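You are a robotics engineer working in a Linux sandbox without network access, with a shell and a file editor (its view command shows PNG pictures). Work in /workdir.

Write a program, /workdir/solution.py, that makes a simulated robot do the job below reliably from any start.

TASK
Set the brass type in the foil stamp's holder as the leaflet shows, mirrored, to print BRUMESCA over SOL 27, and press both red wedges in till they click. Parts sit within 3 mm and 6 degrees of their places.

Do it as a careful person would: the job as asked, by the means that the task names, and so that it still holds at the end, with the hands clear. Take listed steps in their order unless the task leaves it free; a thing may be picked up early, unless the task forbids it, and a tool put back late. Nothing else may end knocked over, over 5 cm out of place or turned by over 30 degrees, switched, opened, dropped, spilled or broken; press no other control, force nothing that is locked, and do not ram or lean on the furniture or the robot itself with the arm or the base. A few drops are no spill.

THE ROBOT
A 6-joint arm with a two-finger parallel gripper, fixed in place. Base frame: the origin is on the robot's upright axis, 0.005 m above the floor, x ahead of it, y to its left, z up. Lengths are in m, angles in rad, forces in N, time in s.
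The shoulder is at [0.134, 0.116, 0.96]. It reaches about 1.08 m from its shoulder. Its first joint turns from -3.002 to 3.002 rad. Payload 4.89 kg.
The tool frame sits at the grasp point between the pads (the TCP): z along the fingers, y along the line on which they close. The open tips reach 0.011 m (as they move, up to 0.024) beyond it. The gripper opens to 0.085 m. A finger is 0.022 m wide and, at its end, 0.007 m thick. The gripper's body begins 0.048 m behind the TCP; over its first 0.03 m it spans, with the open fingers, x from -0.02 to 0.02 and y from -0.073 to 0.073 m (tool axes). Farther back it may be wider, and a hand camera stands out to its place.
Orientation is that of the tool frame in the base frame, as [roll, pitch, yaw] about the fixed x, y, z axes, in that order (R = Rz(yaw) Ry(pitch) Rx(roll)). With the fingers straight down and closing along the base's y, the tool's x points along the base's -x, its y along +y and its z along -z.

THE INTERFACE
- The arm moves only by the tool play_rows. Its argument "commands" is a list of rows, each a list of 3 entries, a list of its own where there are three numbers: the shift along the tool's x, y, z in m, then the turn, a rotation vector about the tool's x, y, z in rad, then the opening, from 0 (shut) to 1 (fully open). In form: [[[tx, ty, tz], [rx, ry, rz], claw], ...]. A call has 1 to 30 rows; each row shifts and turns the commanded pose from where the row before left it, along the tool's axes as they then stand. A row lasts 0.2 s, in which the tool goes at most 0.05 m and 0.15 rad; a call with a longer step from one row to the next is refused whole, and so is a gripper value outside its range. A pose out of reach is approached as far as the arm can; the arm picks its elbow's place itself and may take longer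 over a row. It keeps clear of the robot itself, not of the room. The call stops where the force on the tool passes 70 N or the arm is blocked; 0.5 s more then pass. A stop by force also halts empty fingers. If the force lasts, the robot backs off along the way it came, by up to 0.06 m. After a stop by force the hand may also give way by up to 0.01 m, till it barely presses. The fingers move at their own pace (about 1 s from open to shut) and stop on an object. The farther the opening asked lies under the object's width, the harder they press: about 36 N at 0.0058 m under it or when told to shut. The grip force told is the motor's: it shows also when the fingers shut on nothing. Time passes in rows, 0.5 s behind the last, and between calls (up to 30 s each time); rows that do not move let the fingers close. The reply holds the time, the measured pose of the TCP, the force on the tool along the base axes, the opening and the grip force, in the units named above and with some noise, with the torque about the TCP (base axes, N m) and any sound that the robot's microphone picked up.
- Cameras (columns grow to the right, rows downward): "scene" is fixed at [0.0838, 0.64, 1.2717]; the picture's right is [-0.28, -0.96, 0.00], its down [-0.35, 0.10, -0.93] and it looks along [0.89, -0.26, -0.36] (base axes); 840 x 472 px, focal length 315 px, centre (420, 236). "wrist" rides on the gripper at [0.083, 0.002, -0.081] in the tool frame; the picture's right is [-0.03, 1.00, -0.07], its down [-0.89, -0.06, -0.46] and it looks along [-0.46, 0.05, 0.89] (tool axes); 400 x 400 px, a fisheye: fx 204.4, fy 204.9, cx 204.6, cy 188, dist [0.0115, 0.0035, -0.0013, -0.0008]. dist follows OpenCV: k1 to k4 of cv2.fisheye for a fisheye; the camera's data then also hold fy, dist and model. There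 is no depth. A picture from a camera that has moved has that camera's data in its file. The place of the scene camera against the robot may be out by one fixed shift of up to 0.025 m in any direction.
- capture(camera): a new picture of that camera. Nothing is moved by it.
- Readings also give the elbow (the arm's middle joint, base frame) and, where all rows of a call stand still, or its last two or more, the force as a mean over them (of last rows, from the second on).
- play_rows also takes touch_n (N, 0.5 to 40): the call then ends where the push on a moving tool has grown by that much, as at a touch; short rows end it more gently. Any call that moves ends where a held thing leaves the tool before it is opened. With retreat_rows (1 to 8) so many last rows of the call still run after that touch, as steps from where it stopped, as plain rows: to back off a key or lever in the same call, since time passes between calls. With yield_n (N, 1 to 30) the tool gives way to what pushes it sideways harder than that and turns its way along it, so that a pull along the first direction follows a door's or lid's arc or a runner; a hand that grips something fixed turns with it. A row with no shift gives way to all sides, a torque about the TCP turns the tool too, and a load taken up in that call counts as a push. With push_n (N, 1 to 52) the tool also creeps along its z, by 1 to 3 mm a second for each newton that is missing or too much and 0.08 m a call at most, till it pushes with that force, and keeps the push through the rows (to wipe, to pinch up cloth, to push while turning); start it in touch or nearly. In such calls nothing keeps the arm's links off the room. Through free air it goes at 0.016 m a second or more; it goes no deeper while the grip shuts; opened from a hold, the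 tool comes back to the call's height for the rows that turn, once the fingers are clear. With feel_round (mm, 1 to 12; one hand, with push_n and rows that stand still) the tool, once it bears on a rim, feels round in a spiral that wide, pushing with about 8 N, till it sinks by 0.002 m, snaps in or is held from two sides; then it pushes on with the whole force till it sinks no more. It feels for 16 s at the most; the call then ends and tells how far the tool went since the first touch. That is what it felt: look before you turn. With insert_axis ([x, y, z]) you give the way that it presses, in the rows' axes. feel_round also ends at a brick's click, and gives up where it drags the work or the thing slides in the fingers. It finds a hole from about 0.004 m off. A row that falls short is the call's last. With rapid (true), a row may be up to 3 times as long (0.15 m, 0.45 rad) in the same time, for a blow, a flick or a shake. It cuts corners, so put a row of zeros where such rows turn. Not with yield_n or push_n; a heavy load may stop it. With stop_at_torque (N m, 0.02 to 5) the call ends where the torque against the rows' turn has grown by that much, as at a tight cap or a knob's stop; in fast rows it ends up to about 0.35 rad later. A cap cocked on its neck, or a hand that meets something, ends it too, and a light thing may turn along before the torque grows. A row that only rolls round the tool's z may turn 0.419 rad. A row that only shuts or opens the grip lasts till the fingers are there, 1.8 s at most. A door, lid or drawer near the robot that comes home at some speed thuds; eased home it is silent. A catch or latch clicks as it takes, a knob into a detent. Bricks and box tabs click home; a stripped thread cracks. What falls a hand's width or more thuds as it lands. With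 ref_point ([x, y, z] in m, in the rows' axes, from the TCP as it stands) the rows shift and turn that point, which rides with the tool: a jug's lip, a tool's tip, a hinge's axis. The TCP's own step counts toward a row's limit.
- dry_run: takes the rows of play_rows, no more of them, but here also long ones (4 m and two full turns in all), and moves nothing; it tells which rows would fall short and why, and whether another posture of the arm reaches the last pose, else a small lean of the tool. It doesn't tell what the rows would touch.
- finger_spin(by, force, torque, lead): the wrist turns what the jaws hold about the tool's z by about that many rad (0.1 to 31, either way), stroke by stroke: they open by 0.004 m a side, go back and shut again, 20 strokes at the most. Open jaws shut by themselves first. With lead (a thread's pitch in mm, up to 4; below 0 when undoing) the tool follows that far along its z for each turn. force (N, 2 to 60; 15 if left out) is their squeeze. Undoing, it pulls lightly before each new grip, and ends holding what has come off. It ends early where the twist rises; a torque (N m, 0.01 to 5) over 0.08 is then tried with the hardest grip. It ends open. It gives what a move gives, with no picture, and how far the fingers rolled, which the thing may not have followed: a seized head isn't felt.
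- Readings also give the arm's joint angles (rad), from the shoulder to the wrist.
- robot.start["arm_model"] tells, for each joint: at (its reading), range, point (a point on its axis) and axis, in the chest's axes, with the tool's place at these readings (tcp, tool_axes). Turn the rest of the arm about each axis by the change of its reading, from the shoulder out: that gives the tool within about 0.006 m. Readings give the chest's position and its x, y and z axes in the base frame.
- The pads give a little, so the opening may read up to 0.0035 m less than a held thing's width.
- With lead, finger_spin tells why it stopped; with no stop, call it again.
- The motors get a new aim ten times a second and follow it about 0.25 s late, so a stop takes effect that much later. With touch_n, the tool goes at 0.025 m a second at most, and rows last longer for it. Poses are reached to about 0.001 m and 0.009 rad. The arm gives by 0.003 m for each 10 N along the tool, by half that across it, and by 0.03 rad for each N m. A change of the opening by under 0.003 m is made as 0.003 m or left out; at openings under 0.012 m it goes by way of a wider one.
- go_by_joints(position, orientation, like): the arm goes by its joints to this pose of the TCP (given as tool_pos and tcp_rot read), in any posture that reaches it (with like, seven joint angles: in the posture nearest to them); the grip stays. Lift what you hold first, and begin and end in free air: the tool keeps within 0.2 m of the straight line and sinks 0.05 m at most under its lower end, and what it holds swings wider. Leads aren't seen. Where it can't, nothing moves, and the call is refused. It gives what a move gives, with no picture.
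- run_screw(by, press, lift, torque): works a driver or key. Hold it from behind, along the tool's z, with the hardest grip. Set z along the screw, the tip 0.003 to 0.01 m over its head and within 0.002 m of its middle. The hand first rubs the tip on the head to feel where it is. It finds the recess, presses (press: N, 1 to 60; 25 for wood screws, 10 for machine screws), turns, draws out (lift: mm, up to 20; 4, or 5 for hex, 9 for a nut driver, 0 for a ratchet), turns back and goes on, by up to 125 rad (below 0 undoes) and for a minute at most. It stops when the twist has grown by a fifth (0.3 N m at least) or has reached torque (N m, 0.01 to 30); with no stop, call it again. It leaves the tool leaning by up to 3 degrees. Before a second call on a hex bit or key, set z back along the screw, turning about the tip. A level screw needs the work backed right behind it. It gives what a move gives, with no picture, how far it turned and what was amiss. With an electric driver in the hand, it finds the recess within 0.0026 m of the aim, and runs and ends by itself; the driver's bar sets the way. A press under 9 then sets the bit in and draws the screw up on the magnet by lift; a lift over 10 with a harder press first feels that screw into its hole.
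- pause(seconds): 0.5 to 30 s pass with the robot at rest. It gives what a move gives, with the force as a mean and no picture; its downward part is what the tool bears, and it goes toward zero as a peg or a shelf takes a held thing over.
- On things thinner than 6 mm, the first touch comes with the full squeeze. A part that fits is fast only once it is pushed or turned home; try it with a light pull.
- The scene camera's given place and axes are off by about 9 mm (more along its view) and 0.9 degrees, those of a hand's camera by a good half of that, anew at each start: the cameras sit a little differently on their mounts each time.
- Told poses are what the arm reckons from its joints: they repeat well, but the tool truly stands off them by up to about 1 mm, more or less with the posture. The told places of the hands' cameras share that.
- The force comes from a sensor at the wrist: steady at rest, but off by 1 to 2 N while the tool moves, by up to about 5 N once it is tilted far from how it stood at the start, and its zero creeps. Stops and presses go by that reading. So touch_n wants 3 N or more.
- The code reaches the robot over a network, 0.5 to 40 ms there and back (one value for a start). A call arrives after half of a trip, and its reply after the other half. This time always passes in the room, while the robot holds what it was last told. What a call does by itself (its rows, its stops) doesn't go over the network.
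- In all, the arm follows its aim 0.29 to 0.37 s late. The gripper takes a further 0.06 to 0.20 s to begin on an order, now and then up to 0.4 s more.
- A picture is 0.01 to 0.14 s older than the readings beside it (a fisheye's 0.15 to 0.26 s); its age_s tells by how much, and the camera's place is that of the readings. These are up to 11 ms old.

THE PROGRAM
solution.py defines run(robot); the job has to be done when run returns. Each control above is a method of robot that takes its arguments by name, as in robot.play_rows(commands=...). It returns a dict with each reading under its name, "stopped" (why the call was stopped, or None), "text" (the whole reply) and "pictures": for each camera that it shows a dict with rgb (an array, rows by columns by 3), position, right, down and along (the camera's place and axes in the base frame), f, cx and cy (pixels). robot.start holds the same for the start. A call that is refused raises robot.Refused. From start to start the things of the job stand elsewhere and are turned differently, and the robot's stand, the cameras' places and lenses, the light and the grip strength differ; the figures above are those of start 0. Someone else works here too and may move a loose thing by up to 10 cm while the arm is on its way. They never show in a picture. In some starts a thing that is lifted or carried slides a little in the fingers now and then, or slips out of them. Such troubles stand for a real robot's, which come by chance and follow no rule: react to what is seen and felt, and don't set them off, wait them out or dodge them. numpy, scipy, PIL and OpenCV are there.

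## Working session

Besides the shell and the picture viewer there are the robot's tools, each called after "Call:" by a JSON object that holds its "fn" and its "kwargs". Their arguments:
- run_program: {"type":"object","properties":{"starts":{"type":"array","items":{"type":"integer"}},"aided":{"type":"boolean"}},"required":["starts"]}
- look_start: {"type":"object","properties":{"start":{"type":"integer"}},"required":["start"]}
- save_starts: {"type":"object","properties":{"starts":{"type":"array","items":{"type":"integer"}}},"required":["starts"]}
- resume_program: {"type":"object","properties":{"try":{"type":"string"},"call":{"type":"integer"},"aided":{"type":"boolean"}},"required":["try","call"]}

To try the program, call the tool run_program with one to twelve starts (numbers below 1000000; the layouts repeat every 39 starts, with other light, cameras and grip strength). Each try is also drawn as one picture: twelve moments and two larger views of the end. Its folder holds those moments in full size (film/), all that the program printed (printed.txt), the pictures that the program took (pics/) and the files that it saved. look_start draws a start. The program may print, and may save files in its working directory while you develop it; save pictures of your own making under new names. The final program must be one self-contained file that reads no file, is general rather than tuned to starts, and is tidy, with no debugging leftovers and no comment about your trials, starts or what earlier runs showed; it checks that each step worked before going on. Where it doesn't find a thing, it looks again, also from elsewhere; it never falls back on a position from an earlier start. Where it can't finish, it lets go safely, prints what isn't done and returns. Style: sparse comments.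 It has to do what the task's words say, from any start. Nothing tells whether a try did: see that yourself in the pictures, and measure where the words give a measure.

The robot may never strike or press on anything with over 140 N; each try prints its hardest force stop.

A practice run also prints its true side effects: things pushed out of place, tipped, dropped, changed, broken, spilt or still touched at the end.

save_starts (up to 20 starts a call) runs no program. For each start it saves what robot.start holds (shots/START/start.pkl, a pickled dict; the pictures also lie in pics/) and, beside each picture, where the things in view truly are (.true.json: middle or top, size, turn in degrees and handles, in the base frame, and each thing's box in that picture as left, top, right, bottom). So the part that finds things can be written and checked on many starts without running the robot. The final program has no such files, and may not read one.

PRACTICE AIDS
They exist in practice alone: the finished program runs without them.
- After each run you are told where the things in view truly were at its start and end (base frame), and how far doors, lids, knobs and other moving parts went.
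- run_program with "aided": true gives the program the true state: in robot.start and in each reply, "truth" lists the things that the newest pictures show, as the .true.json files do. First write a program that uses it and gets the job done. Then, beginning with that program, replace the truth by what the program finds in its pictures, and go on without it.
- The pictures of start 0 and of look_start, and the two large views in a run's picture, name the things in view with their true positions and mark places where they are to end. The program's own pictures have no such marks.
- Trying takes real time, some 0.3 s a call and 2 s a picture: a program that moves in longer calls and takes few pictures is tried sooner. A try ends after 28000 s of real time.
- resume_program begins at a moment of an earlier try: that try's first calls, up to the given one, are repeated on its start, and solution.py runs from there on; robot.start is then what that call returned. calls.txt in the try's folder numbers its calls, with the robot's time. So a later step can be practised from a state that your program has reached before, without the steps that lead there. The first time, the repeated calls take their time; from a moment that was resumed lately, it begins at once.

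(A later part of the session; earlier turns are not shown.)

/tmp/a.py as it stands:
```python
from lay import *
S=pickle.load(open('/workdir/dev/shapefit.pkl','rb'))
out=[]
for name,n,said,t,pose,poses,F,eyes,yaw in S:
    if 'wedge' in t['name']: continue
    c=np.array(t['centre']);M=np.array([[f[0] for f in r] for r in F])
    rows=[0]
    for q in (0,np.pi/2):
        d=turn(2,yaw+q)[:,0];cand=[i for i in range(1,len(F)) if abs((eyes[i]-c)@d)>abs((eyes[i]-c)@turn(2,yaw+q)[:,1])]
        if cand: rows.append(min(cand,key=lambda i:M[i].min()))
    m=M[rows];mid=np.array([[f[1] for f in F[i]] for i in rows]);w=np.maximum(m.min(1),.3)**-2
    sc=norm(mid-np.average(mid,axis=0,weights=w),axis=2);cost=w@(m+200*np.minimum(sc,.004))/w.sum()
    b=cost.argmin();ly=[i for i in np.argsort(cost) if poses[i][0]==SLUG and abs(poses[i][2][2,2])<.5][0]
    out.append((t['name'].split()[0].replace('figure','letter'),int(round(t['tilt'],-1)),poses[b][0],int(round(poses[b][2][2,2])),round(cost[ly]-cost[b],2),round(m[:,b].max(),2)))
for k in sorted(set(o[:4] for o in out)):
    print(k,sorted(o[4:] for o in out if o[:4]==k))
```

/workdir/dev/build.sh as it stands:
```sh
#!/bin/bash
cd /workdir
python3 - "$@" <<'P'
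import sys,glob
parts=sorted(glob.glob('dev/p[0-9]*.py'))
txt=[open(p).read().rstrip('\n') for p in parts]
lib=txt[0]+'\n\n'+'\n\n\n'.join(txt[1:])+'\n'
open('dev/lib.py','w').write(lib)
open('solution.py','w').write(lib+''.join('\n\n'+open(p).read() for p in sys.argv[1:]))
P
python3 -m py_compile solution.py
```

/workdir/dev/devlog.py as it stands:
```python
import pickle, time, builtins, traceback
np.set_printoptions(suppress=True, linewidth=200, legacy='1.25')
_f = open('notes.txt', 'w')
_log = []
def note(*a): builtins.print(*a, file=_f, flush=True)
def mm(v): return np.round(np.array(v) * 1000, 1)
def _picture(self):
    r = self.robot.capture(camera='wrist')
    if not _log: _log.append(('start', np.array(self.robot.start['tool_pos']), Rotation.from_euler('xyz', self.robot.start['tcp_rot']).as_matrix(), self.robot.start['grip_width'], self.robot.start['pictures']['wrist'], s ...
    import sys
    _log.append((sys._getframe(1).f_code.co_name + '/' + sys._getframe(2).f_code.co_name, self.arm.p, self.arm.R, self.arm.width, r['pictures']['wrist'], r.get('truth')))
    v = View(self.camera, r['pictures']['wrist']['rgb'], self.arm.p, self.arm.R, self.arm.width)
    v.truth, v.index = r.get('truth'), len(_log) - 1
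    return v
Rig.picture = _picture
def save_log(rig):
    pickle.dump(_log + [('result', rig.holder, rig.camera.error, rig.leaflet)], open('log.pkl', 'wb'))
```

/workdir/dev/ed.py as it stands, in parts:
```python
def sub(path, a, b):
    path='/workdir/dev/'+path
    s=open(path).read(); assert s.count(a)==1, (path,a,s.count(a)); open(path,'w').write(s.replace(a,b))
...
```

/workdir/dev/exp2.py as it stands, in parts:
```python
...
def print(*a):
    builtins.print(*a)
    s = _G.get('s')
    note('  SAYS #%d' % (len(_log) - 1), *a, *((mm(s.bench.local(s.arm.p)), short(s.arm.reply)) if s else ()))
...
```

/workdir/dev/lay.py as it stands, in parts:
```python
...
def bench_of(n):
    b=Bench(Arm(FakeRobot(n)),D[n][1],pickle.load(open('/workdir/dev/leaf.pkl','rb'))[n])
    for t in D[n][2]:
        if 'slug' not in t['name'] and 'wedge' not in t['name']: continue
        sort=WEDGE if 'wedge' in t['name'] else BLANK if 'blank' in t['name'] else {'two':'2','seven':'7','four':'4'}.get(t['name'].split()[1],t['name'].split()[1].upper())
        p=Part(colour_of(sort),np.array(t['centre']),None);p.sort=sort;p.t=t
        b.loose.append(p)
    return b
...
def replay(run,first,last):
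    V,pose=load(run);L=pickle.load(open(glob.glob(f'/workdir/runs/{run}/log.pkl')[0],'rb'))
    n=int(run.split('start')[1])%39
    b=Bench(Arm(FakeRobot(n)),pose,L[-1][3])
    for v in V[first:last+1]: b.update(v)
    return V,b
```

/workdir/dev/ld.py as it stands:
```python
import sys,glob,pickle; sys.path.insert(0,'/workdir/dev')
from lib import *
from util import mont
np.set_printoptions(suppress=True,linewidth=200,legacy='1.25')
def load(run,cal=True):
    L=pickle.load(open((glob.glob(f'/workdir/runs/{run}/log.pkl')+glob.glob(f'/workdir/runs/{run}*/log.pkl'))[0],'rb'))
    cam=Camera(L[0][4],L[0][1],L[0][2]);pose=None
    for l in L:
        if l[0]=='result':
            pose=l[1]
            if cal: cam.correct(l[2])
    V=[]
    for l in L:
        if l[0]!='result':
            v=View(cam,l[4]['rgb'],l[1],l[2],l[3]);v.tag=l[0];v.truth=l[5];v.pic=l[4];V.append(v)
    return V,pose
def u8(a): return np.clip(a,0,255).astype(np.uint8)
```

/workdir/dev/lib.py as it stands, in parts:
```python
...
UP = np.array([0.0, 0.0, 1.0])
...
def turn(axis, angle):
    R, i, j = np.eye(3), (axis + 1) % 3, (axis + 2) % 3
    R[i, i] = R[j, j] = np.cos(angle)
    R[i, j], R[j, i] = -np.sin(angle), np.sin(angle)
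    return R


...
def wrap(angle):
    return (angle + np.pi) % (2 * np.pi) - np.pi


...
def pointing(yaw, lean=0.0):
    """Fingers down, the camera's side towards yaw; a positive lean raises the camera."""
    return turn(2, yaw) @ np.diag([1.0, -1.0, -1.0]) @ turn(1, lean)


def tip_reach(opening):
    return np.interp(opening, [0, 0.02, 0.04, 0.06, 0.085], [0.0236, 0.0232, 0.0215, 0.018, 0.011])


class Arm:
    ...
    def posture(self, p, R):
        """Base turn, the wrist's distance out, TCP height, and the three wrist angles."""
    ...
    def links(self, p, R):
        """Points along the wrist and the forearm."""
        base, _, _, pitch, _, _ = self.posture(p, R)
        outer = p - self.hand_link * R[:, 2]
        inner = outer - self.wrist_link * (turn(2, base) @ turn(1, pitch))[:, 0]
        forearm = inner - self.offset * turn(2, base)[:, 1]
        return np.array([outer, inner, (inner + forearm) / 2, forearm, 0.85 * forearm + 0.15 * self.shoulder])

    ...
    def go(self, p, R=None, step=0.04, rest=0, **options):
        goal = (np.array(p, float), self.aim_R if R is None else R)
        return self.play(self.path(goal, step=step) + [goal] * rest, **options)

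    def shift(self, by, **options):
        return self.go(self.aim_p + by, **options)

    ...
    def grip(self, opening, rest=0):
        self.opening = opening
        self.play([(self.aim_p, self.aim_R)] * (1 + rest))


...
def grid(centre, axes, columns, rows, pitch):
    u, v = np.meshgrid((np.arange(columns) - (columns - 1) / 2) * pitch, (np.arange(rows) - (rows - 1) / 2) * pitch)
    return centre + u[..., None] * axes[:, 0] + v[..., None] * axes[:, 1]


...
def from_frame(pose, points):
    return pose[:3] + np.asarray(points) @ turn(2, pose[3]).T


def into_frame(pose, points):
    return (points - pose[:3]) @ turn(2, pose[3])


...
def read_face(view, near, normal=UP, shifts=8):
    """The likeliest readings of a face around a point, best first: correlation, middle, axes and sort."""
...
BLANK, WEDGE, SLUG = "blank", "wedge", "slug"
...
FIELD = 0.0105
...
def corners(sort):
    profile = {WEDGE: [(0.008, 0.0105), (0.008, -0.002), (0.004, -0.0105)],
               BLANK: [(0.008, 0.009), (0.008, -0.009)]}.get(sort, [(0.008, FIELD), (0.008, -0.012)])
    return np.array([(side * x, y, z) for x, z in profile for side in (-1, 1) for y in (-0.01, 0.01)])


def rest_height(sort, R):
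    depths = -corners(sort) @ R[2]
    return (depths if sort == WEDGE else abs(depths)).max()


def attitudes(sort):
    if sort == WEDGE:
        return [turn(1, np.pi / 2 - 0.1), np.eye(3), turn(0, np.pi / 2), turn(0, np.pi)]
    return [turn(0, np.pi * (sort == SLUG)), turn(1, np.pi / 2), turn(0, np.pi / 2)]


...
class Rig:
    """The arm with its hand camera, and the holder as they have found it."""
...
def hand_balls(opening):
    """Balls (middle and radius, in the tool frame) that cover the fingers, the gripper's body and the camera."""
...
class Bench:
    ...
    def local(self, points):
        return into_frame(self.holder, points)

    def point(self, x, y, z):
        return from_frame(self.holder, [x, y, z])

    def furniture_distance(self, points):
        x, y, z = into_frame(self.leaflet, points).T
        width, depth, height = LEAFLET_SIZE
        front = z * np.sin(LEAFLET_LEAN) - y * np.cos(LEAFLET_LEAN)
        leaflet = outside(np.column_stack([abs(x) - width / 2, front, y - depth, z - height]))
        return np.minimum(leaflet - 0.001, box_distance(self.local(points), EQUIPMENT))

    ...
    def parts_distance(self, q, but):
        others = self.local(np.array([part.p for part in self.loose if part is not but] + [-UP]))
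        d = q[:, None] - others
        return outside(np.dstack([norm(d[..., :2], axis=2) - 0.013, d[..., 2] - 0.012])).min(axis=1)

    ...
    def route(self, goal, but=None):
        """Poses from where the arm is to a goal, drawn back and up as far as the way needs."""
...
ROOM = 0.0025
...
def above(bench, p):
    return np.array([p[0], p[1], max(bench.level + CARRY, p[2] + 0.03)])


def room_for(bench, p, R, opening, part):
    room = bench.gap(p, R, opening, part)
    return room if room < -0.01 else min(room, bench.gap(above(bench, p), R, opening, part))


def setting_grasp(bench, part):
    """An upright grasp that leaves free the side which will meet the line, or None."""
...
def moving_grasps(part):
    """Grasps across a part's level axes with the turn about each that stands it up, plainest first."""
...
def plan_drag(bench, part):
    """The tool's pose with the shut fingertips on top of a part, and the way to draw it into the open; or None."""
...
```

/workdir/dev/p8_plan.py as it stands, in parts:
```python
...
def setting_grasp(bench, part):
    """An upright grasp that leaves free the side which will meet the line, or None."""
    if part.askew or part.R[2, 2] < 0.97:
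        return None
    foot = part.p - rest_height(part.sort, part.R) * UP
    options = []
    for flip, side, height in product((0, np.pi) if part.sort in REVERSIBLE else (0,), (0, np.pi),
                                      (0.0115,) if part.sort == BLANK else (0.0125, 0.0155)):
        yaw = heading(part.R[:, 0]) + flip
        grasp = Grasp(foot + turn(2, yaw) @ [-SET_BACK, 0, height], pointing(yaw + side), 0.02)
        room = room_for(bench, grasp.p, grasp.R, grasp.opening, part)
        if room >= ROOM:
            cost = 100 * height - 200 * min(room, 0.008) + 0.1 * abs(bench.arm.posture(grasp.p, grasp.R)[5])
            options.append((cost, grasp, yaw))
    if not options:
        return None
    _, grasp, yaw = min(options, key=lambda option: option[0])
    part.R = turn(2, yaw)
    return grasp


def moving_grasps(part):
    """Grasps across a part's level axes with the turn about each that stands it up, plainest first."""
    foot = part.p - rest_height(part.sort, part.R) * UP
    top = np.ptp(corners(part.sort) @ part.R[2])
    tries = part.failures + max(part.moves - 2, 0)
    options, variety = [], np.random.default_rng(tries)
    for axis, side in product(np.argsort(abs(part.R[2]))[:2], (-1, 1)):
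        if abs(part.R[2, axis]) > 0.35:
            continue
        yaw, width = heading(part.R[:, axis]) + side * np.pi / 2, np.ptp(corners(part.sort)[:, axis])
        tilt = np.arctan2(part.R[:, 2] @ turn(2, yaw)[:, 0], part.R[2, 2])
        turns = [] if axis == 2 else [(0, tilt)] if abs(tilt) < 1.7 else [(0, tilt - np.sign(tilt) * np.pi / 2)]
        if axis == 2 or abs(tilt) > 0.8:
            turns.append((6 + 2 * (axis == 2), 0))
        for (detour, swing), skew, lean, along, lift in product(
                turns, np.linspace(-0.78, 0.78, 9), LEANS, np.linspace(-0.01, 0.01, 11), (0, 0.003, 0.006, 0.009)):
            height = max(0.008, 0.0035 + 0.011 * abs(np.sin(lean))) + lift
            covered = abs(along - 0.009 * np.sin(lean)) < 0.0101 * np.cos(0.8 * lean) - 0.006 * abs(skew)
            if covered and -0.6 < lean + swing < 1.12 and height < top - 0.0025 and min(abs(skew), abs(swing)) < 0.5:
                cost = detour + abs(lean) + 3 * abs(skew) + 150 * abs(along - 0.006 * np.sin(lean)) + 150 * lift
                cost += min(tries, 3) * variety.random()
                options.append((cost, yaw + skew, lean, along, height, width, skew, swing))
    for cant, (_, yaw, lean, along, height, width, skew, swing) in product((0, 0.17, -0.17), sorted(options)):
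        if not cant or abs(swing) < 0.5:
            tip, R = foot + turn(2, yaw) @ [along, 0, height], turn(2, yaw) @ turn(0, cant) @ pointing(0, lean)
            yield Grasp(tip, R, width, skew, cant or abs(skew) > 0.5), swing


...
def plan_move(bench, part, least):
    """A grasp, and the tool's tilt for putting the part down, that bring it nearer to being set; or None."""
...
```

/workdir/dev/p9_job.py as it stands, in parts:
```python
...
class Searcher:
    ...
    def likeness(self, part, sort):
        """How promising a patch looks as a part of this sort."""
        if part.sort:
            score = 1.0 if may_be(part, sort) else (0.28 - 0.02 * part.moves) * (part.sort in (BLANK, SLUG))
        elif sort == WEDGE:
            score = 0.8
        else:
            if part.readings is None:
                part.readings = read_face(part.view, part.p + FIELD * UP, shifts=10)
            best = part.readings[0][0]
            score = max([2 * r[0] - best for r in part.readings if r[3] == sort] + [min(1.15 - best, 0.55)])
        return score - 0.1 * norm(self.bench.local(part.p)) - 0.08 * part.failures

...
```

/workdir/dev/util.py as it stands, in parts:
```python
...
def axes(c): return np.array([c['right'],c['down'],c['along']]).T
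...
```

View /workdir/view/a.png

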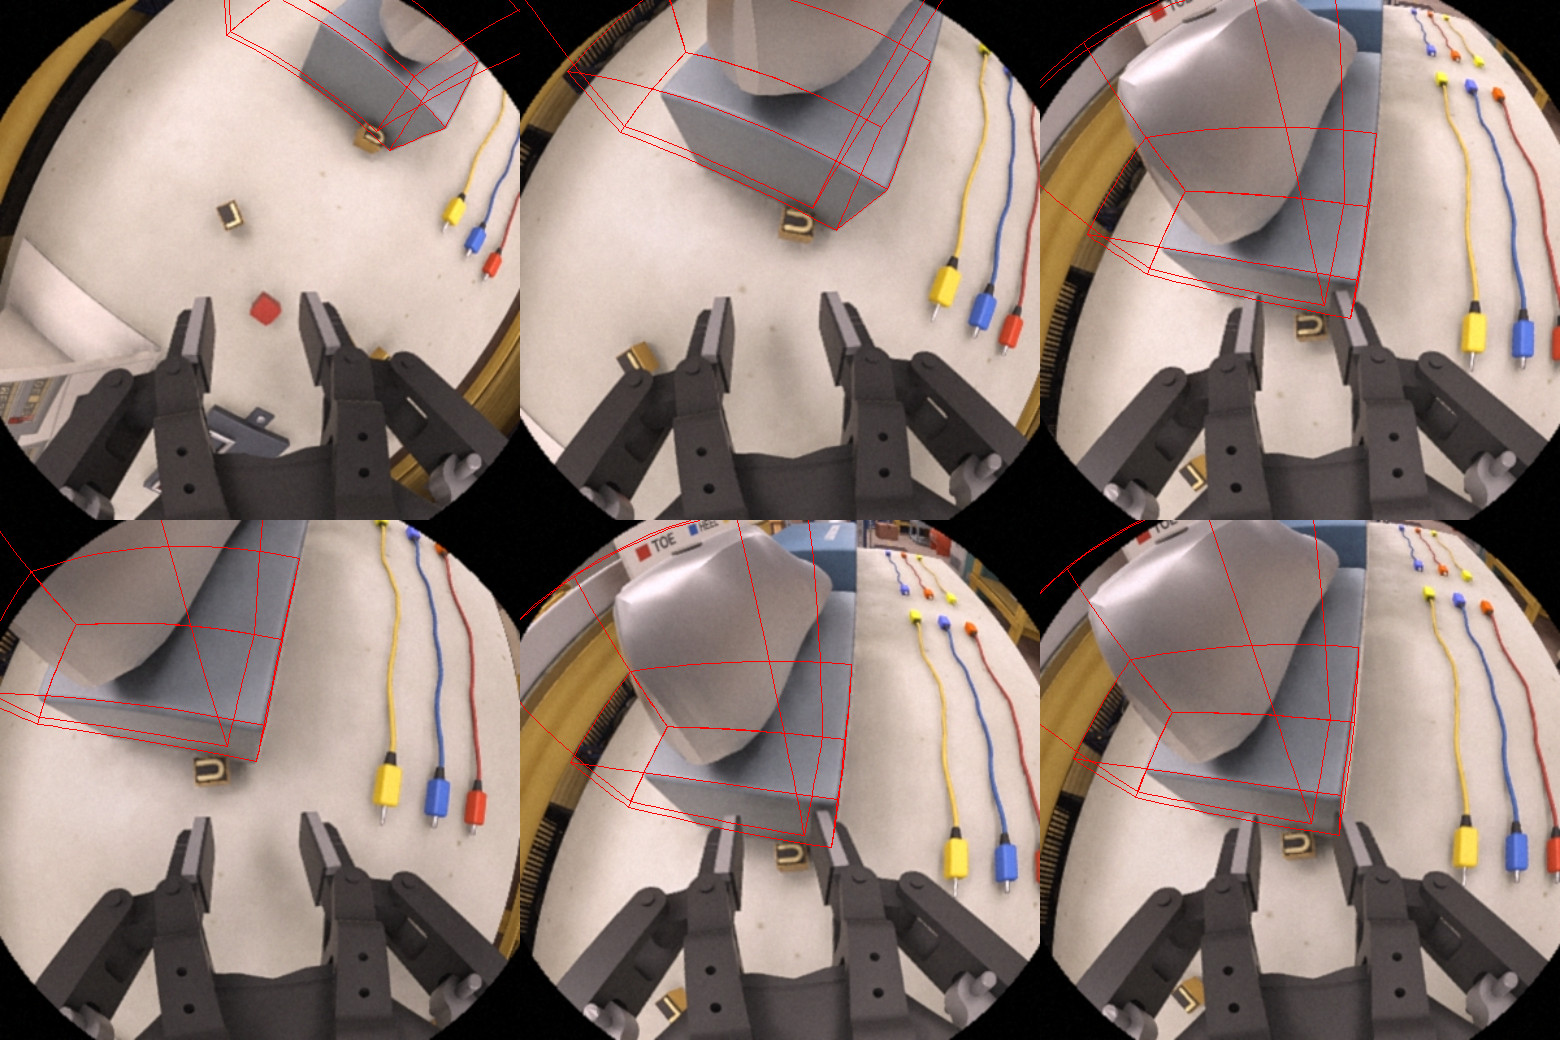

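View /workdir/runs/028_start6/film.png

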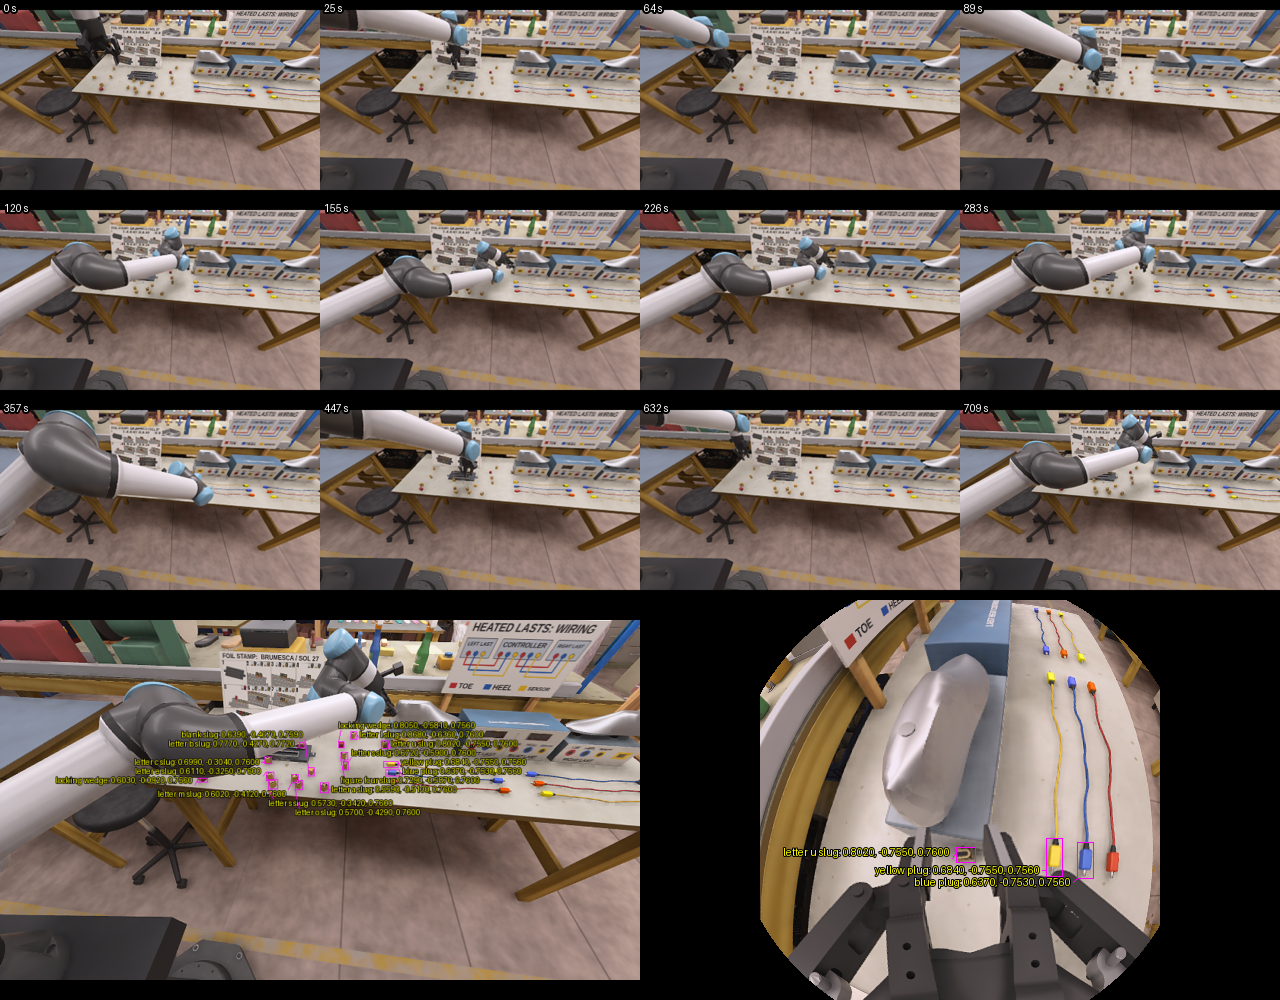

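```bash
cd /workdir && awk '$2>119 && $2<133' runs/028_start6/calls.txt | cut -c1-120; cat dev/mkres.sh dev/state.py; cat > dev/exp6.py <<'E'
def run(robot):
    rig = Rig(robot); arm = rig.arm
    H = np.array([0.7573, -0.3583, 0.7477, -1.6767])
    def show(tag): print(tag, (into_frame(H, arm.p) * 1000).round(1), arm.reply['force'], arm.reply['moment'], arm.reply['joint angles'], (arm.reply['stopped'] or '')[:40])
    show('start')
    arm.opening = 0.031
    p0 = arm.p.copy()
    arm.grip(0.031, rest=3); show('rest')
    for k in range(4):
        arm.shift(-0.004 * UP, step=0.001, rest=3); show('slow')
    arm.go(p0, step=0.004, rest=3); show('back')
    for n, st in ((6, 0.003), (6, 0.001), (9, 0.003), (12, 0.003)):
        arm.shift(-0.02 * UP, step=st, touch_n=n); show(f'touch {n} {st}')
        if n == 6 and st == 0.003: print(arm.reply['text'][:700])
        arm.go(p0, step=0.004, rest=3)
E
dev/build.sh dev/exp6.py
```

```text
70 119.8 s play_rows
71 119.8 s capture
72 125.1 s play_rows
73 125.1 s capture
74 126.7 s play_rows
75 128.0 s play_rows
76 129.3 s play_rows
77 132.6 s play_rows
78 132.6 s capture
#!/bin/bash
# mkres.sh RUN NSET LOCKED STOP : builds a solution that resumes the job
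cd /workdir
./py - "$@" <<'P'
import pickle,sys
L=pickle.load(open(f'runs/{sys.argv[1]}/log.pkl','rb'))[-1]
open('dev/state.py','w').write(f'''def run(robot):
    robot.start = {{**robot.start, **robot.capture(camera='wrist')}}
    rig = Rig(robot)
    rig.holder, rig.leaflet = np.array({L[1].tolist()}), np.array({L[3].tolist()})
    rig.camera.correct(np.array({L[2].tolist()}))
    s = Setter(rig); b = s.bench
    v = rig.picture()
    for so, pl in SLOTS[:{sys.argv[2]}]:
        q = Part(colour_of(so), b.point(*pl), v); q.sort, q.R = so, b.axes; b.set.append(q)
    s.locked = {sys.argv[3]}
    s.rise()
    s.survey(-0.02, 0.21)
    fill = s.fill_slot
    class Stop(Exception): pass
    def fill2():
        if len(b.set) >= {sys.argv[4]}: raise Stop
        fill()
    s.fill_slot = fill2
    try:
        s.proofread()
        s.work()
    except Stop: print('reached')
    except Trouble as t: print('GAVE UP', t)
''')
P
dev/build.sh dev/devlog.py dev/state.py dev/exp2.py
def run(robot):
    robot.start = {**robot.start, **robot.capture(camera='wrist')}
    rig = Rig(robot)
    rig.holder, rig.leaflet = np.array([0.6782990978914992, 0.4036306360783237, 0.7405001958037394, -0.7067157773772986]), np.array([0.7611169956488885, 0.5005704986337863, 0.7405001958037394, -0.7037157773772986])
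    rig.camera.correct(np.array([-0.0070243080490591915, 0.0018716745672602883, 0.004405356305088821, -0.0011122995797529058, 0.0034413573113102796, -0.0038173644494280865]))
    s = Setter(rig); b = s.bench
    v = rig.picture()
    for so, pl in SLOTS[:4]:
        q = Part(colour_of(so), b.point(*pl), v); q.sort, q.R = so, b.axes; b.set.append(q)
    s.locked = 0
    s.rise()
    s.survey(-0.02, 0.21)
    fill = s.fill_slot
    class Stop(Exception): pass
    def fill2():
        if len(b.set) >= 7: raise Stop
        fill()
    s.fill_slot = fill2
    try:
        s.proofread()
        s.work()
    except Stop: print('reached')
    except Trouble as t: print('GAVE UP', t)
```

Call:
{"fn": "resume_program", "kwargs": {"try": "028_start6", "call": 73}}

```text
start 6: the program ran to its end; ended at 152 s after 14 calls; force stops 0; side effects: none; picture: runs/029_start6/film.png
truly, at the start (base frame, m): letter b slug middle [0.731, 0.007, 0.76], turned -9.0 degrees; letter r slug middle [0.619, -0.276, 0.76], turned 97.0 degrees; letter u slug middle [0.802, -0.755, 0.76], turned -79.0 degrees; letter m slug middle [0.672, -0.363, 0.76], turned 14.0 degrees; letter e slug middle [0.611, -0.325, 0.76], turned -164.0 degrees; letter s slug middle [0.573, -0.342, 0.76], turned 49.0 degrees; letter c slug middle [0.699, -0.304, 0.76], turned -179.0 degrees; letter a slug middle [0.559, -0.513, 0.76], turned -130.0 degrees; letter s slug middle [0.672, -0.59, 0.76], turned -100.0 degrees; letter o slug middle [0.57, -0.429, 0.76], turned -114.0 degrees; letter l slug middle [0.868, -0.636, 0.76], turned -127.0 degrees; blank slug middle [0.643, -0.443, 0.758], turned 13.0 degrees; figure two slug middle [0.851, -0.109, 0.76], turned -73.0 degrees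; figure seven slug middle [0.643, -0.082, 0.76], turned 8.0 degrees; locking wedge middle [0.603, -0.092, 0.756], turned 149.0 degrees; locking wedge middle [0.805, -0.581, 0.756], turned 82.0 degrees
truly, at the end (base frame, m): letter u slug middle [0.802, -0.755, 0.76], turned -79.0 degrees; letter m slug middle [0.602, -0.412, 0.76], turned 18.0 degrees; letter s slug middle [0.573, -0.342, 0.76], turned 49.0 degrees; letter a slug middle [0.559, -0.513, 0.76], turned -130.0 degrees; letter s slug middle [0.672, -0.59, 0.76], turned -100.0 degrees; letter o slug middle [0.57, -0.429, 0.76], turned -114.0 degrees; letter l slug middle [0.868, -0.636, 0.76], turned -127.0 degrees; blank slug middle [0.643, -0.443, 0.758], turned 13.0 degrees; figure two slug middle [0.851, -0.109, 0.76], turned -73.0 degrees; yellow plug middle [0.684, -0.755, 0.756], turned -96.0 degrees; blue plug middle [0.637, -0.753, 0.756], turned -96.0 degrees; red plug middle [0.59, -0.748, 0.756], turned -96.0 degrees
start [370.3  79.6  84.2] [0.4, 1.0, -1.8] [0.27, -0.01, 0.03] [-0.84, 1.454, 0.0, 0.387, 2.707, 1.89, -2.665] 
rest [370.3  79.6  84.2] [0.7, 0.8, -1.6] [0.3, 0.01, 0.02] [-0.84, 1.454, 0.0, 0.387, 2.707, 1.89, -2.665] 
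slow [370.4  79.5  83.9] [-0.5, 4.0, 2.4] [0.17, 0.06, -0.03] [-0.838, 1.457, 0.0, 0.384, 2.712, 1.895, -2.667] 
slow [370.4  79.5  79.7] [-0.6, 3.9, 2.1] [0.17, 0.09, -0.13] [-0.838, 1.466, 0.0, 0.379, 2.714, 1.895, -2.665] 
slow [370.3  79.7  74.5] [0.0, 1.9, 2.1] [0.19, 0.05, 0.0] [-0.838, 1.473, 0.0, 0.377, 2.719, 1.895, -2.667] 
slow [370.3  79.3  70.2] [0.2, 1.2, 2.0] [0.24, 0.08, -0.03] [-0.84, 1.48, 0.0, 0.374, 2.723, 1.895, -2.667] 
back [370.3  79.1  83.2] [1.9, 0.5, -2.9] [0.18, -0.02, 0.0] [-0.841, 1.45, 0.0, 0.396, 2.712, 1.888, -2.667] 
touch 6 0.003 [370.4  79.7  81.1] [-0.2, 0.6, -2.1] [0.32, -0.04, 0.06] [-0.84, 1.459, 0.0, 0.384, 2.707, 1.892, -2.665] stopped in row 4: the force on the tool 
time_s: 138.3
tool_pos: [0.7974, -0.735, 0.8288]
tcp_rot: [-2.878, -0.878, -1.588]
force: [-0.2, 0.6, -2.1]
moment: [0.32, -0.04, 0.06]
grip_width: 0.0312
grip_force: 0.0
joint angles: [-0.84, 1.459, 0.0, 0.384, 2.707, 1.892, -2.665]
elbow: [0.3469, -0.31, 1.007]
joints allow a turn about the tool's z of: [5.585, -0.349]
chest position: [-0.0001, 0.0001, 0.9601]
chest axes: [[1.0, 0.0, 0.0], [0.0, 1.0, 0.0], [0.0, 0.0, 1.0]]
stopped in row 4: the force on the tool changed by as much as was asked; the commanded pose now lies on the row's line, as far along as the tool got
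touch 6 0.001 [370.3  78.8  78.7] [-0.3, 1.2, -0.5] [0.35, 0.01, 0.04] [-0.84, 1.459, 0.0, 0.393, 2.716, 1.892, -2.667] stopped in row 10: the force on the tool
touch 9 0.003 [370.1  79.1  67.2] [-0.3, 1.8, 0.1] [0.33, 0.05, -0.01] [-0.84, 1.482, 0.0, 0.375, 2.723, 1.892, -2.667] stopped in row 7: the force on the tool 
touch 12 0.003 [370.5  79.2  75.4] [0.2, 1.5, -3.4] [0.35, -0.03, 0.01] [-0.84, 1.466, 0.0, 0.382, 2.712, 1.892, -2.665] stopped in row 6: the force on the tool
```

```bash
cd /workdir && dev/build.sh dev/devlog.py dev/exp2.py; sed -n 48,100p runs/028_start6/notes.txt | grep -v "inspect\|SAYS\|==" | cut -c1-150; ./py - <<'E'
from lay import *
import time
V,b=replay('028_start6',8,25)
u=min(b.loose,key=lambda q:norm(b.local(q.p)[:2]-[.3887,.0867]))
sc,mid,R,s=read_face(V[25],np.array([*u.p[:2],b.level+.0225]),shifts=10)[0]
u.sort,u.p,u.R=s,mid-FIELD*UP,R
print([(q.colour,(b.local(q.p)*1000).round()) for q in b.loose if norm(q.p-u.p)<.2],b.arm.span)
t=time.time();r=plan_drag(b,u);print(r and (b.local(r[0]),b.arm.posture(*r[:2]),r[2]@b.axes),time.time()-t)
top=u.p+FIELD*UP;way=b.axes@[-.06,0,0]
tips = grid(tip_reach(0) * UP, np.diag([22, 14, 0]), 2, 2, 0.001).reshape(-1, 3)
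out=[]
for lean,roll,yaw in product((0,.4,-.4,.6,-.6,.8,1.),(0,np.pi/2,-np.pi/2),np.arange(32)*np.pi/16):
    R = pointing(yaw, lean) @ turn(2, roll)
    p = top - 0.06 * way - R @ tips[tips @ R[2] < (tips @ R[2]).min() + 1e-4].mean(axis=0)
    out.append((round(min(room_for(b,p+t*way,R,0.,u) for t in (0,.5,1))*1000,1),lean,round(roll,1),round(np.degrees(wrap(yaw-b.holder[3])))))
print(sorted(out)[::-1][:12])
E
```

```text
  take [-0.83  0.8   0.77 -0.96 -0.38  2.69] ROUGH skew 0.0 w 20.0 30.8 room -0.7 grip 0.1
  SURVEY #73 (0.04, 0.19) 16
  SURVEY #79 (-0.06, 0.18) 16
  take [-0.73  0.54  0.78 -0.4  -0.27 -0.56]  skew 0.0 w 16.0 16.0 room 4.1 grip 20.3
  SURVEY #95 (0.04, 0.19) 16
  SURVEY #101 (-0.06, 0.18) 16
  take [-1.01  0.66  0.78  0.22  0.43  2.06]  skew 0.0 w 16.0 16.0 room 4.1 grip 21.3
  SURVEY #117 (0.04, 0.19) 16
  SURVEY #123 (-0.06, 0.18) 16
  take [-0.83  0.8   0.78 -0.96 -0.37  2.7 ] ROUGH skew 0.0 w 20.0 32.0 room -0.8 grip 3.4
  SURVEY #132 (0.04, 0.19) 16
  SURVEY #138 (-0.06, 0.18) 16
  take [-1.01  0.66  0.78  0.22  0.43  2.07]  skew 0.0 w 16.0 16.0 room 4.1 grip 20.7
  SURVEY #154 (0.04, 0.19) 16
  SURVEY #160 (-0.06, 0.18) 16
  SURVEY #170 (-0.12, 0.22) 16
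  take [-0.85  0.81  0.78 -0.78 -0.28  2.63] ROUGH skew 0.0 w 20.0 32.8 room 0.2 grip 3.4
END 709.0 185 81
[('brass', array([389.,  87.,  12.])), ('brass', array([263., 141.,  12.])), ('red', array([217.,  74.,  12.])), ('brass', array([233.,  -4.,  12.]))] 0.8170013923907605
None 0.10423445701599121
[(-0.4, 1.0, 0, 74), (-2.1, 1.0, 0, 62), (-2.2, 1.0, 1.6, 29), (-2.2, 1.0, -1.6, 29), (-3.0, 1.0, 1.6, 74), (-3.0, 1.0, -1.6, 74), (-3.2, 1.0, 1.6, 40), (-3.2, 1.0, -1.6, 40), (-3.6, 1.0, 1.6, 62), (-3.6, 1.0, -1.6, 62), (-3.7, 1.0, 1.6, 51), (-3.7, 1.0, -1.6, 51)]
```

```bash
cd /workdir && cat > /tmp/u.py <<'E'
from lay import *
import time
V,b=replay('028_start6',8,25)
u=min(b.loose,key=lambda q:norm(b.local(q.p)[:2]-[.3887,.0867]))
sc,mid,R,s=read_face(V[25],np.array([*u.p[:2],b.level+.0225]),shifts=10)[0]
u.sort,u.p,u.R=s,mid-FIELD*UP,R
def parts(p,R,op):
    balls=hand_balls(round(op,3));links=b.arm.links(p,R);P=np.vstack([p+balls[:,:3]@R.T,links]);q=b.local(P);r=np.append(balls[:,3],[.06]*5)
    A=np.array([q[:,2],b.furniture_distance(P),b.parts_distance(q,u)])-r
    return (A[:,:-5].min(1)*1000).round(1),(A[:,-5:].min(1)*1000).round(1)
E
cat /tmp/u.py - > /tmp/a.py <<'E'
out=[];n=0
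for g,sw in moving_grasps(u):
    n+=1;r=room_for(b,g.p,g.R,g.opening,u)
    if r>-0.02: out.append((r,g))
print(n,len(out))
for r,g in sorted(out,key=lambda o:-o[0])[:8]:
    tip=b.local(g.p+tip_reach(g.width)*g.R[:,2])
    print(round(r*1000,1),g.skew.round(2),g.width,(tip*1000).round(1),b.arm.posture(g.p,g.R).round(2),*parts(g.p,g.R,g.opening),g.R[2].round(2))
top=u.p+FIELD*UP
tips = grid(tip_reach(0) * UP, np.diag([22, 14, 0]), 2, 2, 0.001).reshape(-1, 3)
for ang in (180,202,225,247):
  way=b.axes@turn(2,np.radians(ang))[:,0]*.06;out=[]
  for lean,roll,yaw in product((.7,.8,.9,1.),(0,np.pi/2,-np.pi/2),np.arange(32)*np.pi/16):
    R = pointing(yaw, lean) @ turn(2, roll)
    p = top - 0.06 * way - R @ tips[tips @ R[2] < (tips @ R[2]).min() + 1e-4].mean(axis=0)
    out.append((round(min(room_for(b,p+t*way,R,0.,u) for t in (0,.5,1))*1000,1),lean,round(roll,1),round(np.degrees(wrap(yaw-b.holder[3]))),str(parts(p,R,0.)).replace('array','')))
  print(ang,*sorted(out)[::-1][:3],sep='\n')
E
./py - < /tmp/a.py
```

```text
25152 444
0.5 0.0 0.02 [388.7  86.7  15.1] [-0.84  0.8   0.78 -0.87 -0.32  2.67] [ 3.4  0.5 49.9] [41.2 95.1 25.2] [ 0.77 -0.17 -0.61]
0.5 0.0 0.02 [388.7  86.7  18.1] [-0.84  0.8   0.78 -0.87 -0.32  2.67] [ 6.4  0.5 52.5] [44.2 96.8 27.9] [ 0.77 -0.17 -0.61]
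0.4 0.0 0.02 [388.7  86.7  12.1] [-0.84  0.8   0.77 -0.87 -0.32  2.67] [ 0.4  0.5 47.3] [38.2 93.5 22.5] [ 0.77 -0.17 -0.61]
-0.3 0.0 0.02 [388.7  86.7  11.4] [-0.85  0.81  0.78 -0.78 -0.26  2.65] [ 0.4 -0.3 57.8] [63.2 99.9 43.8] [ 0.71 -0.17 -0.69]
-0.3 0.0 0.02 [388.7  86.7  14.4] [-0.85  0.81  0.78 -0.78 -0.26  2.65] [ 3.4 -0.3 59.8] [ 66.2 102.   46.7] [ 0.71 -0.17 -0.69]
-0.3 0.0 0.02 [388.7  86.7  17.4] [-0.85  0.81  0.78 -0.78 -0.26  2.65] [ 6.4 -0.3 61.8] [ 69.2 104.   49.6] [ 0.71 -0.17 -0.69]
-0.5 0.0 0.02 [390.7  87.3  12.8] [-0.83  0.8   0.77 -0.96 -0.37  2.69] [ 0.3 -0.5 34.7] [12.  87.8  1.9] [ 0.83 -0.17 -0.53]
-0.5 0.0 0.02 [390.7  87.3  15.8] [-0.83  0.8   0.78 -0.96 -0.37  2.69] [ 3.3 -0.5 37.2] [15.  89.   4.3] [ 0.83 -0.17 -0.53]
180
(-0.4, 1.0, 0, 74, '(([22.5, -0.4, 82.4]), ([37.6, 70.5, 59.3]))')
(-0.9, 0.9, 0, 74, '(([22.5, -0.9, 90.3]), ([65.3, 84.3, 71.4]))')
(-2.1, 1.0, 0, 62, '(([22.5, -2.1, 78.9]), ([33.5, 76.8, 37.3]))')
202
(-0.2, 1.0, 0, 74, '(([22.5, -0.2, 82.5]), ([37.6, 69.7, 58.3]))')
(-1.2, 0.9, 0, 74, '(([22.5, -1.2, 90.4]), ([65.3, 83.7, 70.6]))')
(-1.8, 1.0, 0, 62, '(([22.5, -1.8, 79.1]), ([33.4, 76.3, 37.1]))')
225
(0.6, 1.0, 0, 74, '(([22.5,  0.6, 82.3]), ([37.5, 69.3, 57.2]))')
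(-1.0, 1.0, 0, 62, '(([22.5, -1. , 78.9]), ([33.4, 76.2, 36.3]))')
(-1.2, 1.0, 1.6, 29, '(([22.5, -1.2, 50.5]), ([29.1, 85.6, 16.4]))')
247
(1.0, 1.0, 0, 74, '(([22.5,  1. , 81.6]), ([37.5, 69.3, 56.4]))')
(0.1, 1.0, 0, 62, '(([22.5,  0.1, 78.4]), ([33.4, 76.6, 35.8]))')
(-0.1, 1.0, 1.6, 29, '(([22.5, -0.1, 49.9]), ([29.1, 86.3, 16.4]))')
```

```bash
cd /workdir && awk '$2>409 && $2<442' runs/028_start37/calls.txt | cut -c1-120; ./py - <<'E'
from lay import *
V,pose=load('028_start37')
a=from_frame(pose,[0.027,0.068,0.008])
for i in (68,72,73,77,78): print(i,V[i].tag,(into_frame(pose,V[i].p)*1000).round(1),[((into_frame(pose,np.array(t['centre']))*1000).round(),round(t['yaw']-np.degrees(pose[3])),t['tilt']) for t in V[i].truth if 'wedge' in t['name']])
E
grep -A8 "SAYS #77" runs/028_start37/notes.txt | cut -c1-150; grep -B6 "did not lift" runs/028_start37/notes.txt | cut -c1-150
```

```text
238 411.3 s play_rows
239 411.3 s capture
240 415.3 s play_rows
241 416.9 s play_rows
242 418.2 s play_rows
243 419.7 s play_rows
244 421.2 s play_rows
245 421.3 s capture
246 423.1 s play_rows
247 423.1 s capture
248 425.7 s play_rows
249 425.7 s capture
250 427.8 s play_rows
251 427.8 s capture
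252 433.5 s play_rows
253 433.5 s capture
254 437.6 s play_rows
255 439.2 s play_rows
256 441.2 s play_rows
68 look/look_at [62.5 93.7 71.2] [(array([27., 69.,  8.]), 265, 84), (array([-74.,  86.,   8.]), 275, 84)]
72 look/sight [27.3 67.4 84.9] [(array([27., 69.,  8.]), 265, 84), (array([-74.,  86.,   8.]), 275, 84)]
73 look/look_at [ 14.7 112.3  70.7] [(array([27., 68.,  8.]), 265, 84), (array([-74.,  86.,   8.]), 275, 84)]
77 look/sight [24.3 73.2 84.2] [(array([27., 68.,  8.]), 265, 84), (array([-74.,  86.,   8.]), 275, 84)]
78 look/look_at [ 47.6 -50.2  70.8] [(array([12., 60.,  8.]), 269, 90), (array([-74.,  86.,   8.]), 275, 84)]
  SAYS #77 wedge: the fingers did not close on it squarely [25.2 72.2 39.4] 441.2 f[0.1, -0.3, 0.4] w0.0389 
== 8 wedge 444.6
  inspect #81 wedge  [10.9 60.2  8.2] [-1.   0.   0.1] [('locking wedge', [0.2, 0.8, 0.7], 90)] 10
    track #82 [0.5 1.2 0. ]
  take [-0.48  0.62  0.77 -0.    0.   -0.09]  skew 0.0 w 20.0 20.0 room 3.1 grip 24.4
  SAYS #82 wedge: it has slipped out of the fingers [ 49.9 -69.9  84.3] 467.0 f[0.8, -0.4, 0.4] w0.0133 stopped in row 17: the held thing left the too
== 8 wedge 471.9
  inspect #87 wedge  [ 22.4 -91.5  10. ] [0. 1. 0.] [('locking wedge', [-0.4, 0.7, 0.5], 90)] 10
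    track #88 [-0.4  1.3  0. ]
  inspect #59 A  [ 101.6 -116.5   12. ] [0. 0. 1.] [('letter a slug', [-0.7, -0.0, 0.5], 0)] 11
  take [-0.62  0.42  0.78 -0.    0.    0.91]  skew 0.0 w 20.0 20.0 room 13.4 grip 23.7
  insert #61 seat [[-4.3, 0.9, 0.1]] 
== 8 wedge 378.4
  inspect #65 wedge  [27.  69.6  8.2] [-1.   0.   0.1] [('locking wedge', [0.6, 0.2, 0.7], 84)] 10
  take [-0.51  0.62  0.78 -0.    0.   -0.17]  skew 0.0 w 20.0 12.5 room 3.2 grip 0.0
  SAYS #66 wedge: it did not lift [26.8 69.2 84.1] 397.4 f[0.4, 0.1, 0.2] w0.0125 stopped in row 4: the held thing left the tool; the commanded pose i
```

```bash
cd /workdir && ./py - <<'E'
from ed import *
sub('p8_plan.py','''    foot = part.p - rest_height(part.sort, part.R) * UP
    top = np.ptp(corners(part.sort) @ part.R[2])
''','''    top = 2 * rest_height(part.sort, part.R)
    foot = part.p - top / 2 * UP
''')
sub('p8_plan.py','''            covered = abs(along - 0.009 * np.sin(lean)) < 0.0101 * np.cos(0.8 * lean) - 0.006 * abs(skew)
''','''            play = 0.0101 * np.cos(0.8 * lean) - 0.006 * abs(skew) + 0.005 * abs(np.sin(lean)) * (abs(swing) < 0.5)
            covered = abs(along - 0.009 * np.sin(lean)) < play
''')
sub('p9_job.py','- 0.08 * part.failures','- 0.08 * min(part.failures, 6)')
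E
dev/build.sh dev/devlog.py dev/exp2.py; cat /tmp/u.py - > /tmp/a.py <<'E'
for f in range(3):
    u.failures=f;t=time.time();g,R=plan_move(b,u,-.004)
    tip=b.local(g.p+tip_reach(g.width)*g.R[:,2])
    print(round(time.time()-t,1),g.skew.round(2),g.width,(tip*1000).round(1),b.arm.posture(g.p,g.R).round(2),*parts(g.p,g.R,g.opening),g.R[2].round(2))
E
./py - < /tmp/a.py; cat dev/feas.py
```

```text
1.1 0.0 0.02 [384.9  85.5  14.4] [-0.85  0.8   0.78 -0.78 -0.26  2.65] [ 3.4  3.6 57.8] [ 66.2 104.6  47.6] [ 0.71 -0.17 -0.69]
1.0 0.0 0.02 [384.9  85.5  14.4] [-0.85  0.8   0.78 -0.78 -0.26  2.65] [ 3.4  3.6 57.8] [ 66.2 104.6  47.6] [ 0.71 -0.17 -0.69]
1.0 0.0 0.02 [384.9  85.5  17.4] [-0.85  0.8   0.78 -0.78 -0.26  2.65] [ 6.4  3.6 59.8] [ 69.2 106.6  50.5] [ 0.71 -0.17 -0.69]
from lay import *
import time
def trypart(b,p):
    t=time.time()
    try:
        g=setting_grasp(b,p); kind='set'
        if not g: g,R=plan_move(b,p); kind='rough' if g.rough else 'move'
        room=room_for(b,g.p,g.R,g.opening,p)
        b.arm.aim_p,b.arm.aim_R=b.point(0,-0.05,0.1),pointing(b.holder[3]-np.pi/2);b.arm.opening=b.arm.width=g.opening
        try: b.route((above(b,g.p),g.R))
        except Trouble: kind='noroute'
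        return kind,room,time.time()-t,g
    except Trouble: return 'FAIL',0,time.time()-t,None
if __name__=='__main__':
  a=bench_of(0).arm;R=spin([.2,-.3,.4])@pointing(1,.3);p=np.array([.7,.1,.8]);q=a.pose(a.posture(p,R));print(norm(q[0]-p),norm(q[1]-R))
  C=Counter()
  for n in sorted(D):
    b=bench_of(n)
    for p in b.loose:
        p.R=turn(2,np.radians(p.t['yaw']))@attitudes(p.sort)[0];p.p[2]=b.level+rest_height(p.sort,p.R)
        k,room,t,g=trypart(b,p);C[k,p.sort==WEDGE]+=1
        if k not in('set','move') or room<ROOM or t>2: print(n,p.sort,b.local(p.p)[:2].round(3),k,round(room,4),round(t,1))
  print(C)
```

```bash
cd /workdir && cat > dev/feas.py <<'E'
from lay import *
import time
def trypart(b,p):
    t=time.time()
    g=setting_grasp(b,p); kind='set'
    if not g:
        pl=plan_move(b,p,ROOM)
        if not pl:
            if plan_drag(b,p): return 'drag',0,time.time()-t
            pl=plan_move(b,p,-.004)
            if not pl: return 'FAIL',0,time.time()-t
        g=pl[0]; kind='rough' if g.rough else 'move'
    room=room_for(b,g.p,g.R,g.opening,p)
    b.arm.aim_p,b.arm.aim_R=b.point(0,-0.05,0.1),pointing(b.holder[3]-np.pi/2);b.arm.opening=b.arm.width=g.opening
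    try: b.route((above(b,g.p),g.R))
    except Trouble: kind='noroute'
    return kind,room,time.time()-t
if __name__=='__main__':
  C=Counter()
  for n in sorted(D):
    b=bench_of(n)
    for p in b.loose:
        p.R=turn(2,np.radians(p.t['yaw'])+np.pi)@attitudes(WEDGE)[0] if p.t['tilt']>30 else turn(2,np.radians(p.t['yaw']));p.p[2]=b.level+rest_height(p.sort,p.R)
        k,room,t=trypart(b,p);C[k,p.sort==WEDGE]+=1
        if (k not in('set','move') or room<ROOM or t>3) and p.sort not in 'P4': print(n,p.sort,b.local(p.p)[:2].round(3),k,round(room,4),round(t,1),flush=True)
  print(C,[(n,len(bench_of(n).loose)) for n in D if len(bench_of(n).loose)<16])
E
timeout 570 ./py dev/feas.py
```

```text
5 A [0.183 0.157] rough 0.0029 1.2
6 U [0.39  0.085] rough 0.0031 1.1
7 wedge [-0.038 -0.064] rough 0.0032 1.5
9 wedge [0.25 0.21] drag 0 1.3
Counter({('set', False): 242, ('move', True): 34, ('move', False): 29, ('rough', False): 2, ('rough', True): 1, ('drag', True): 1}) [(10, 14)]
```

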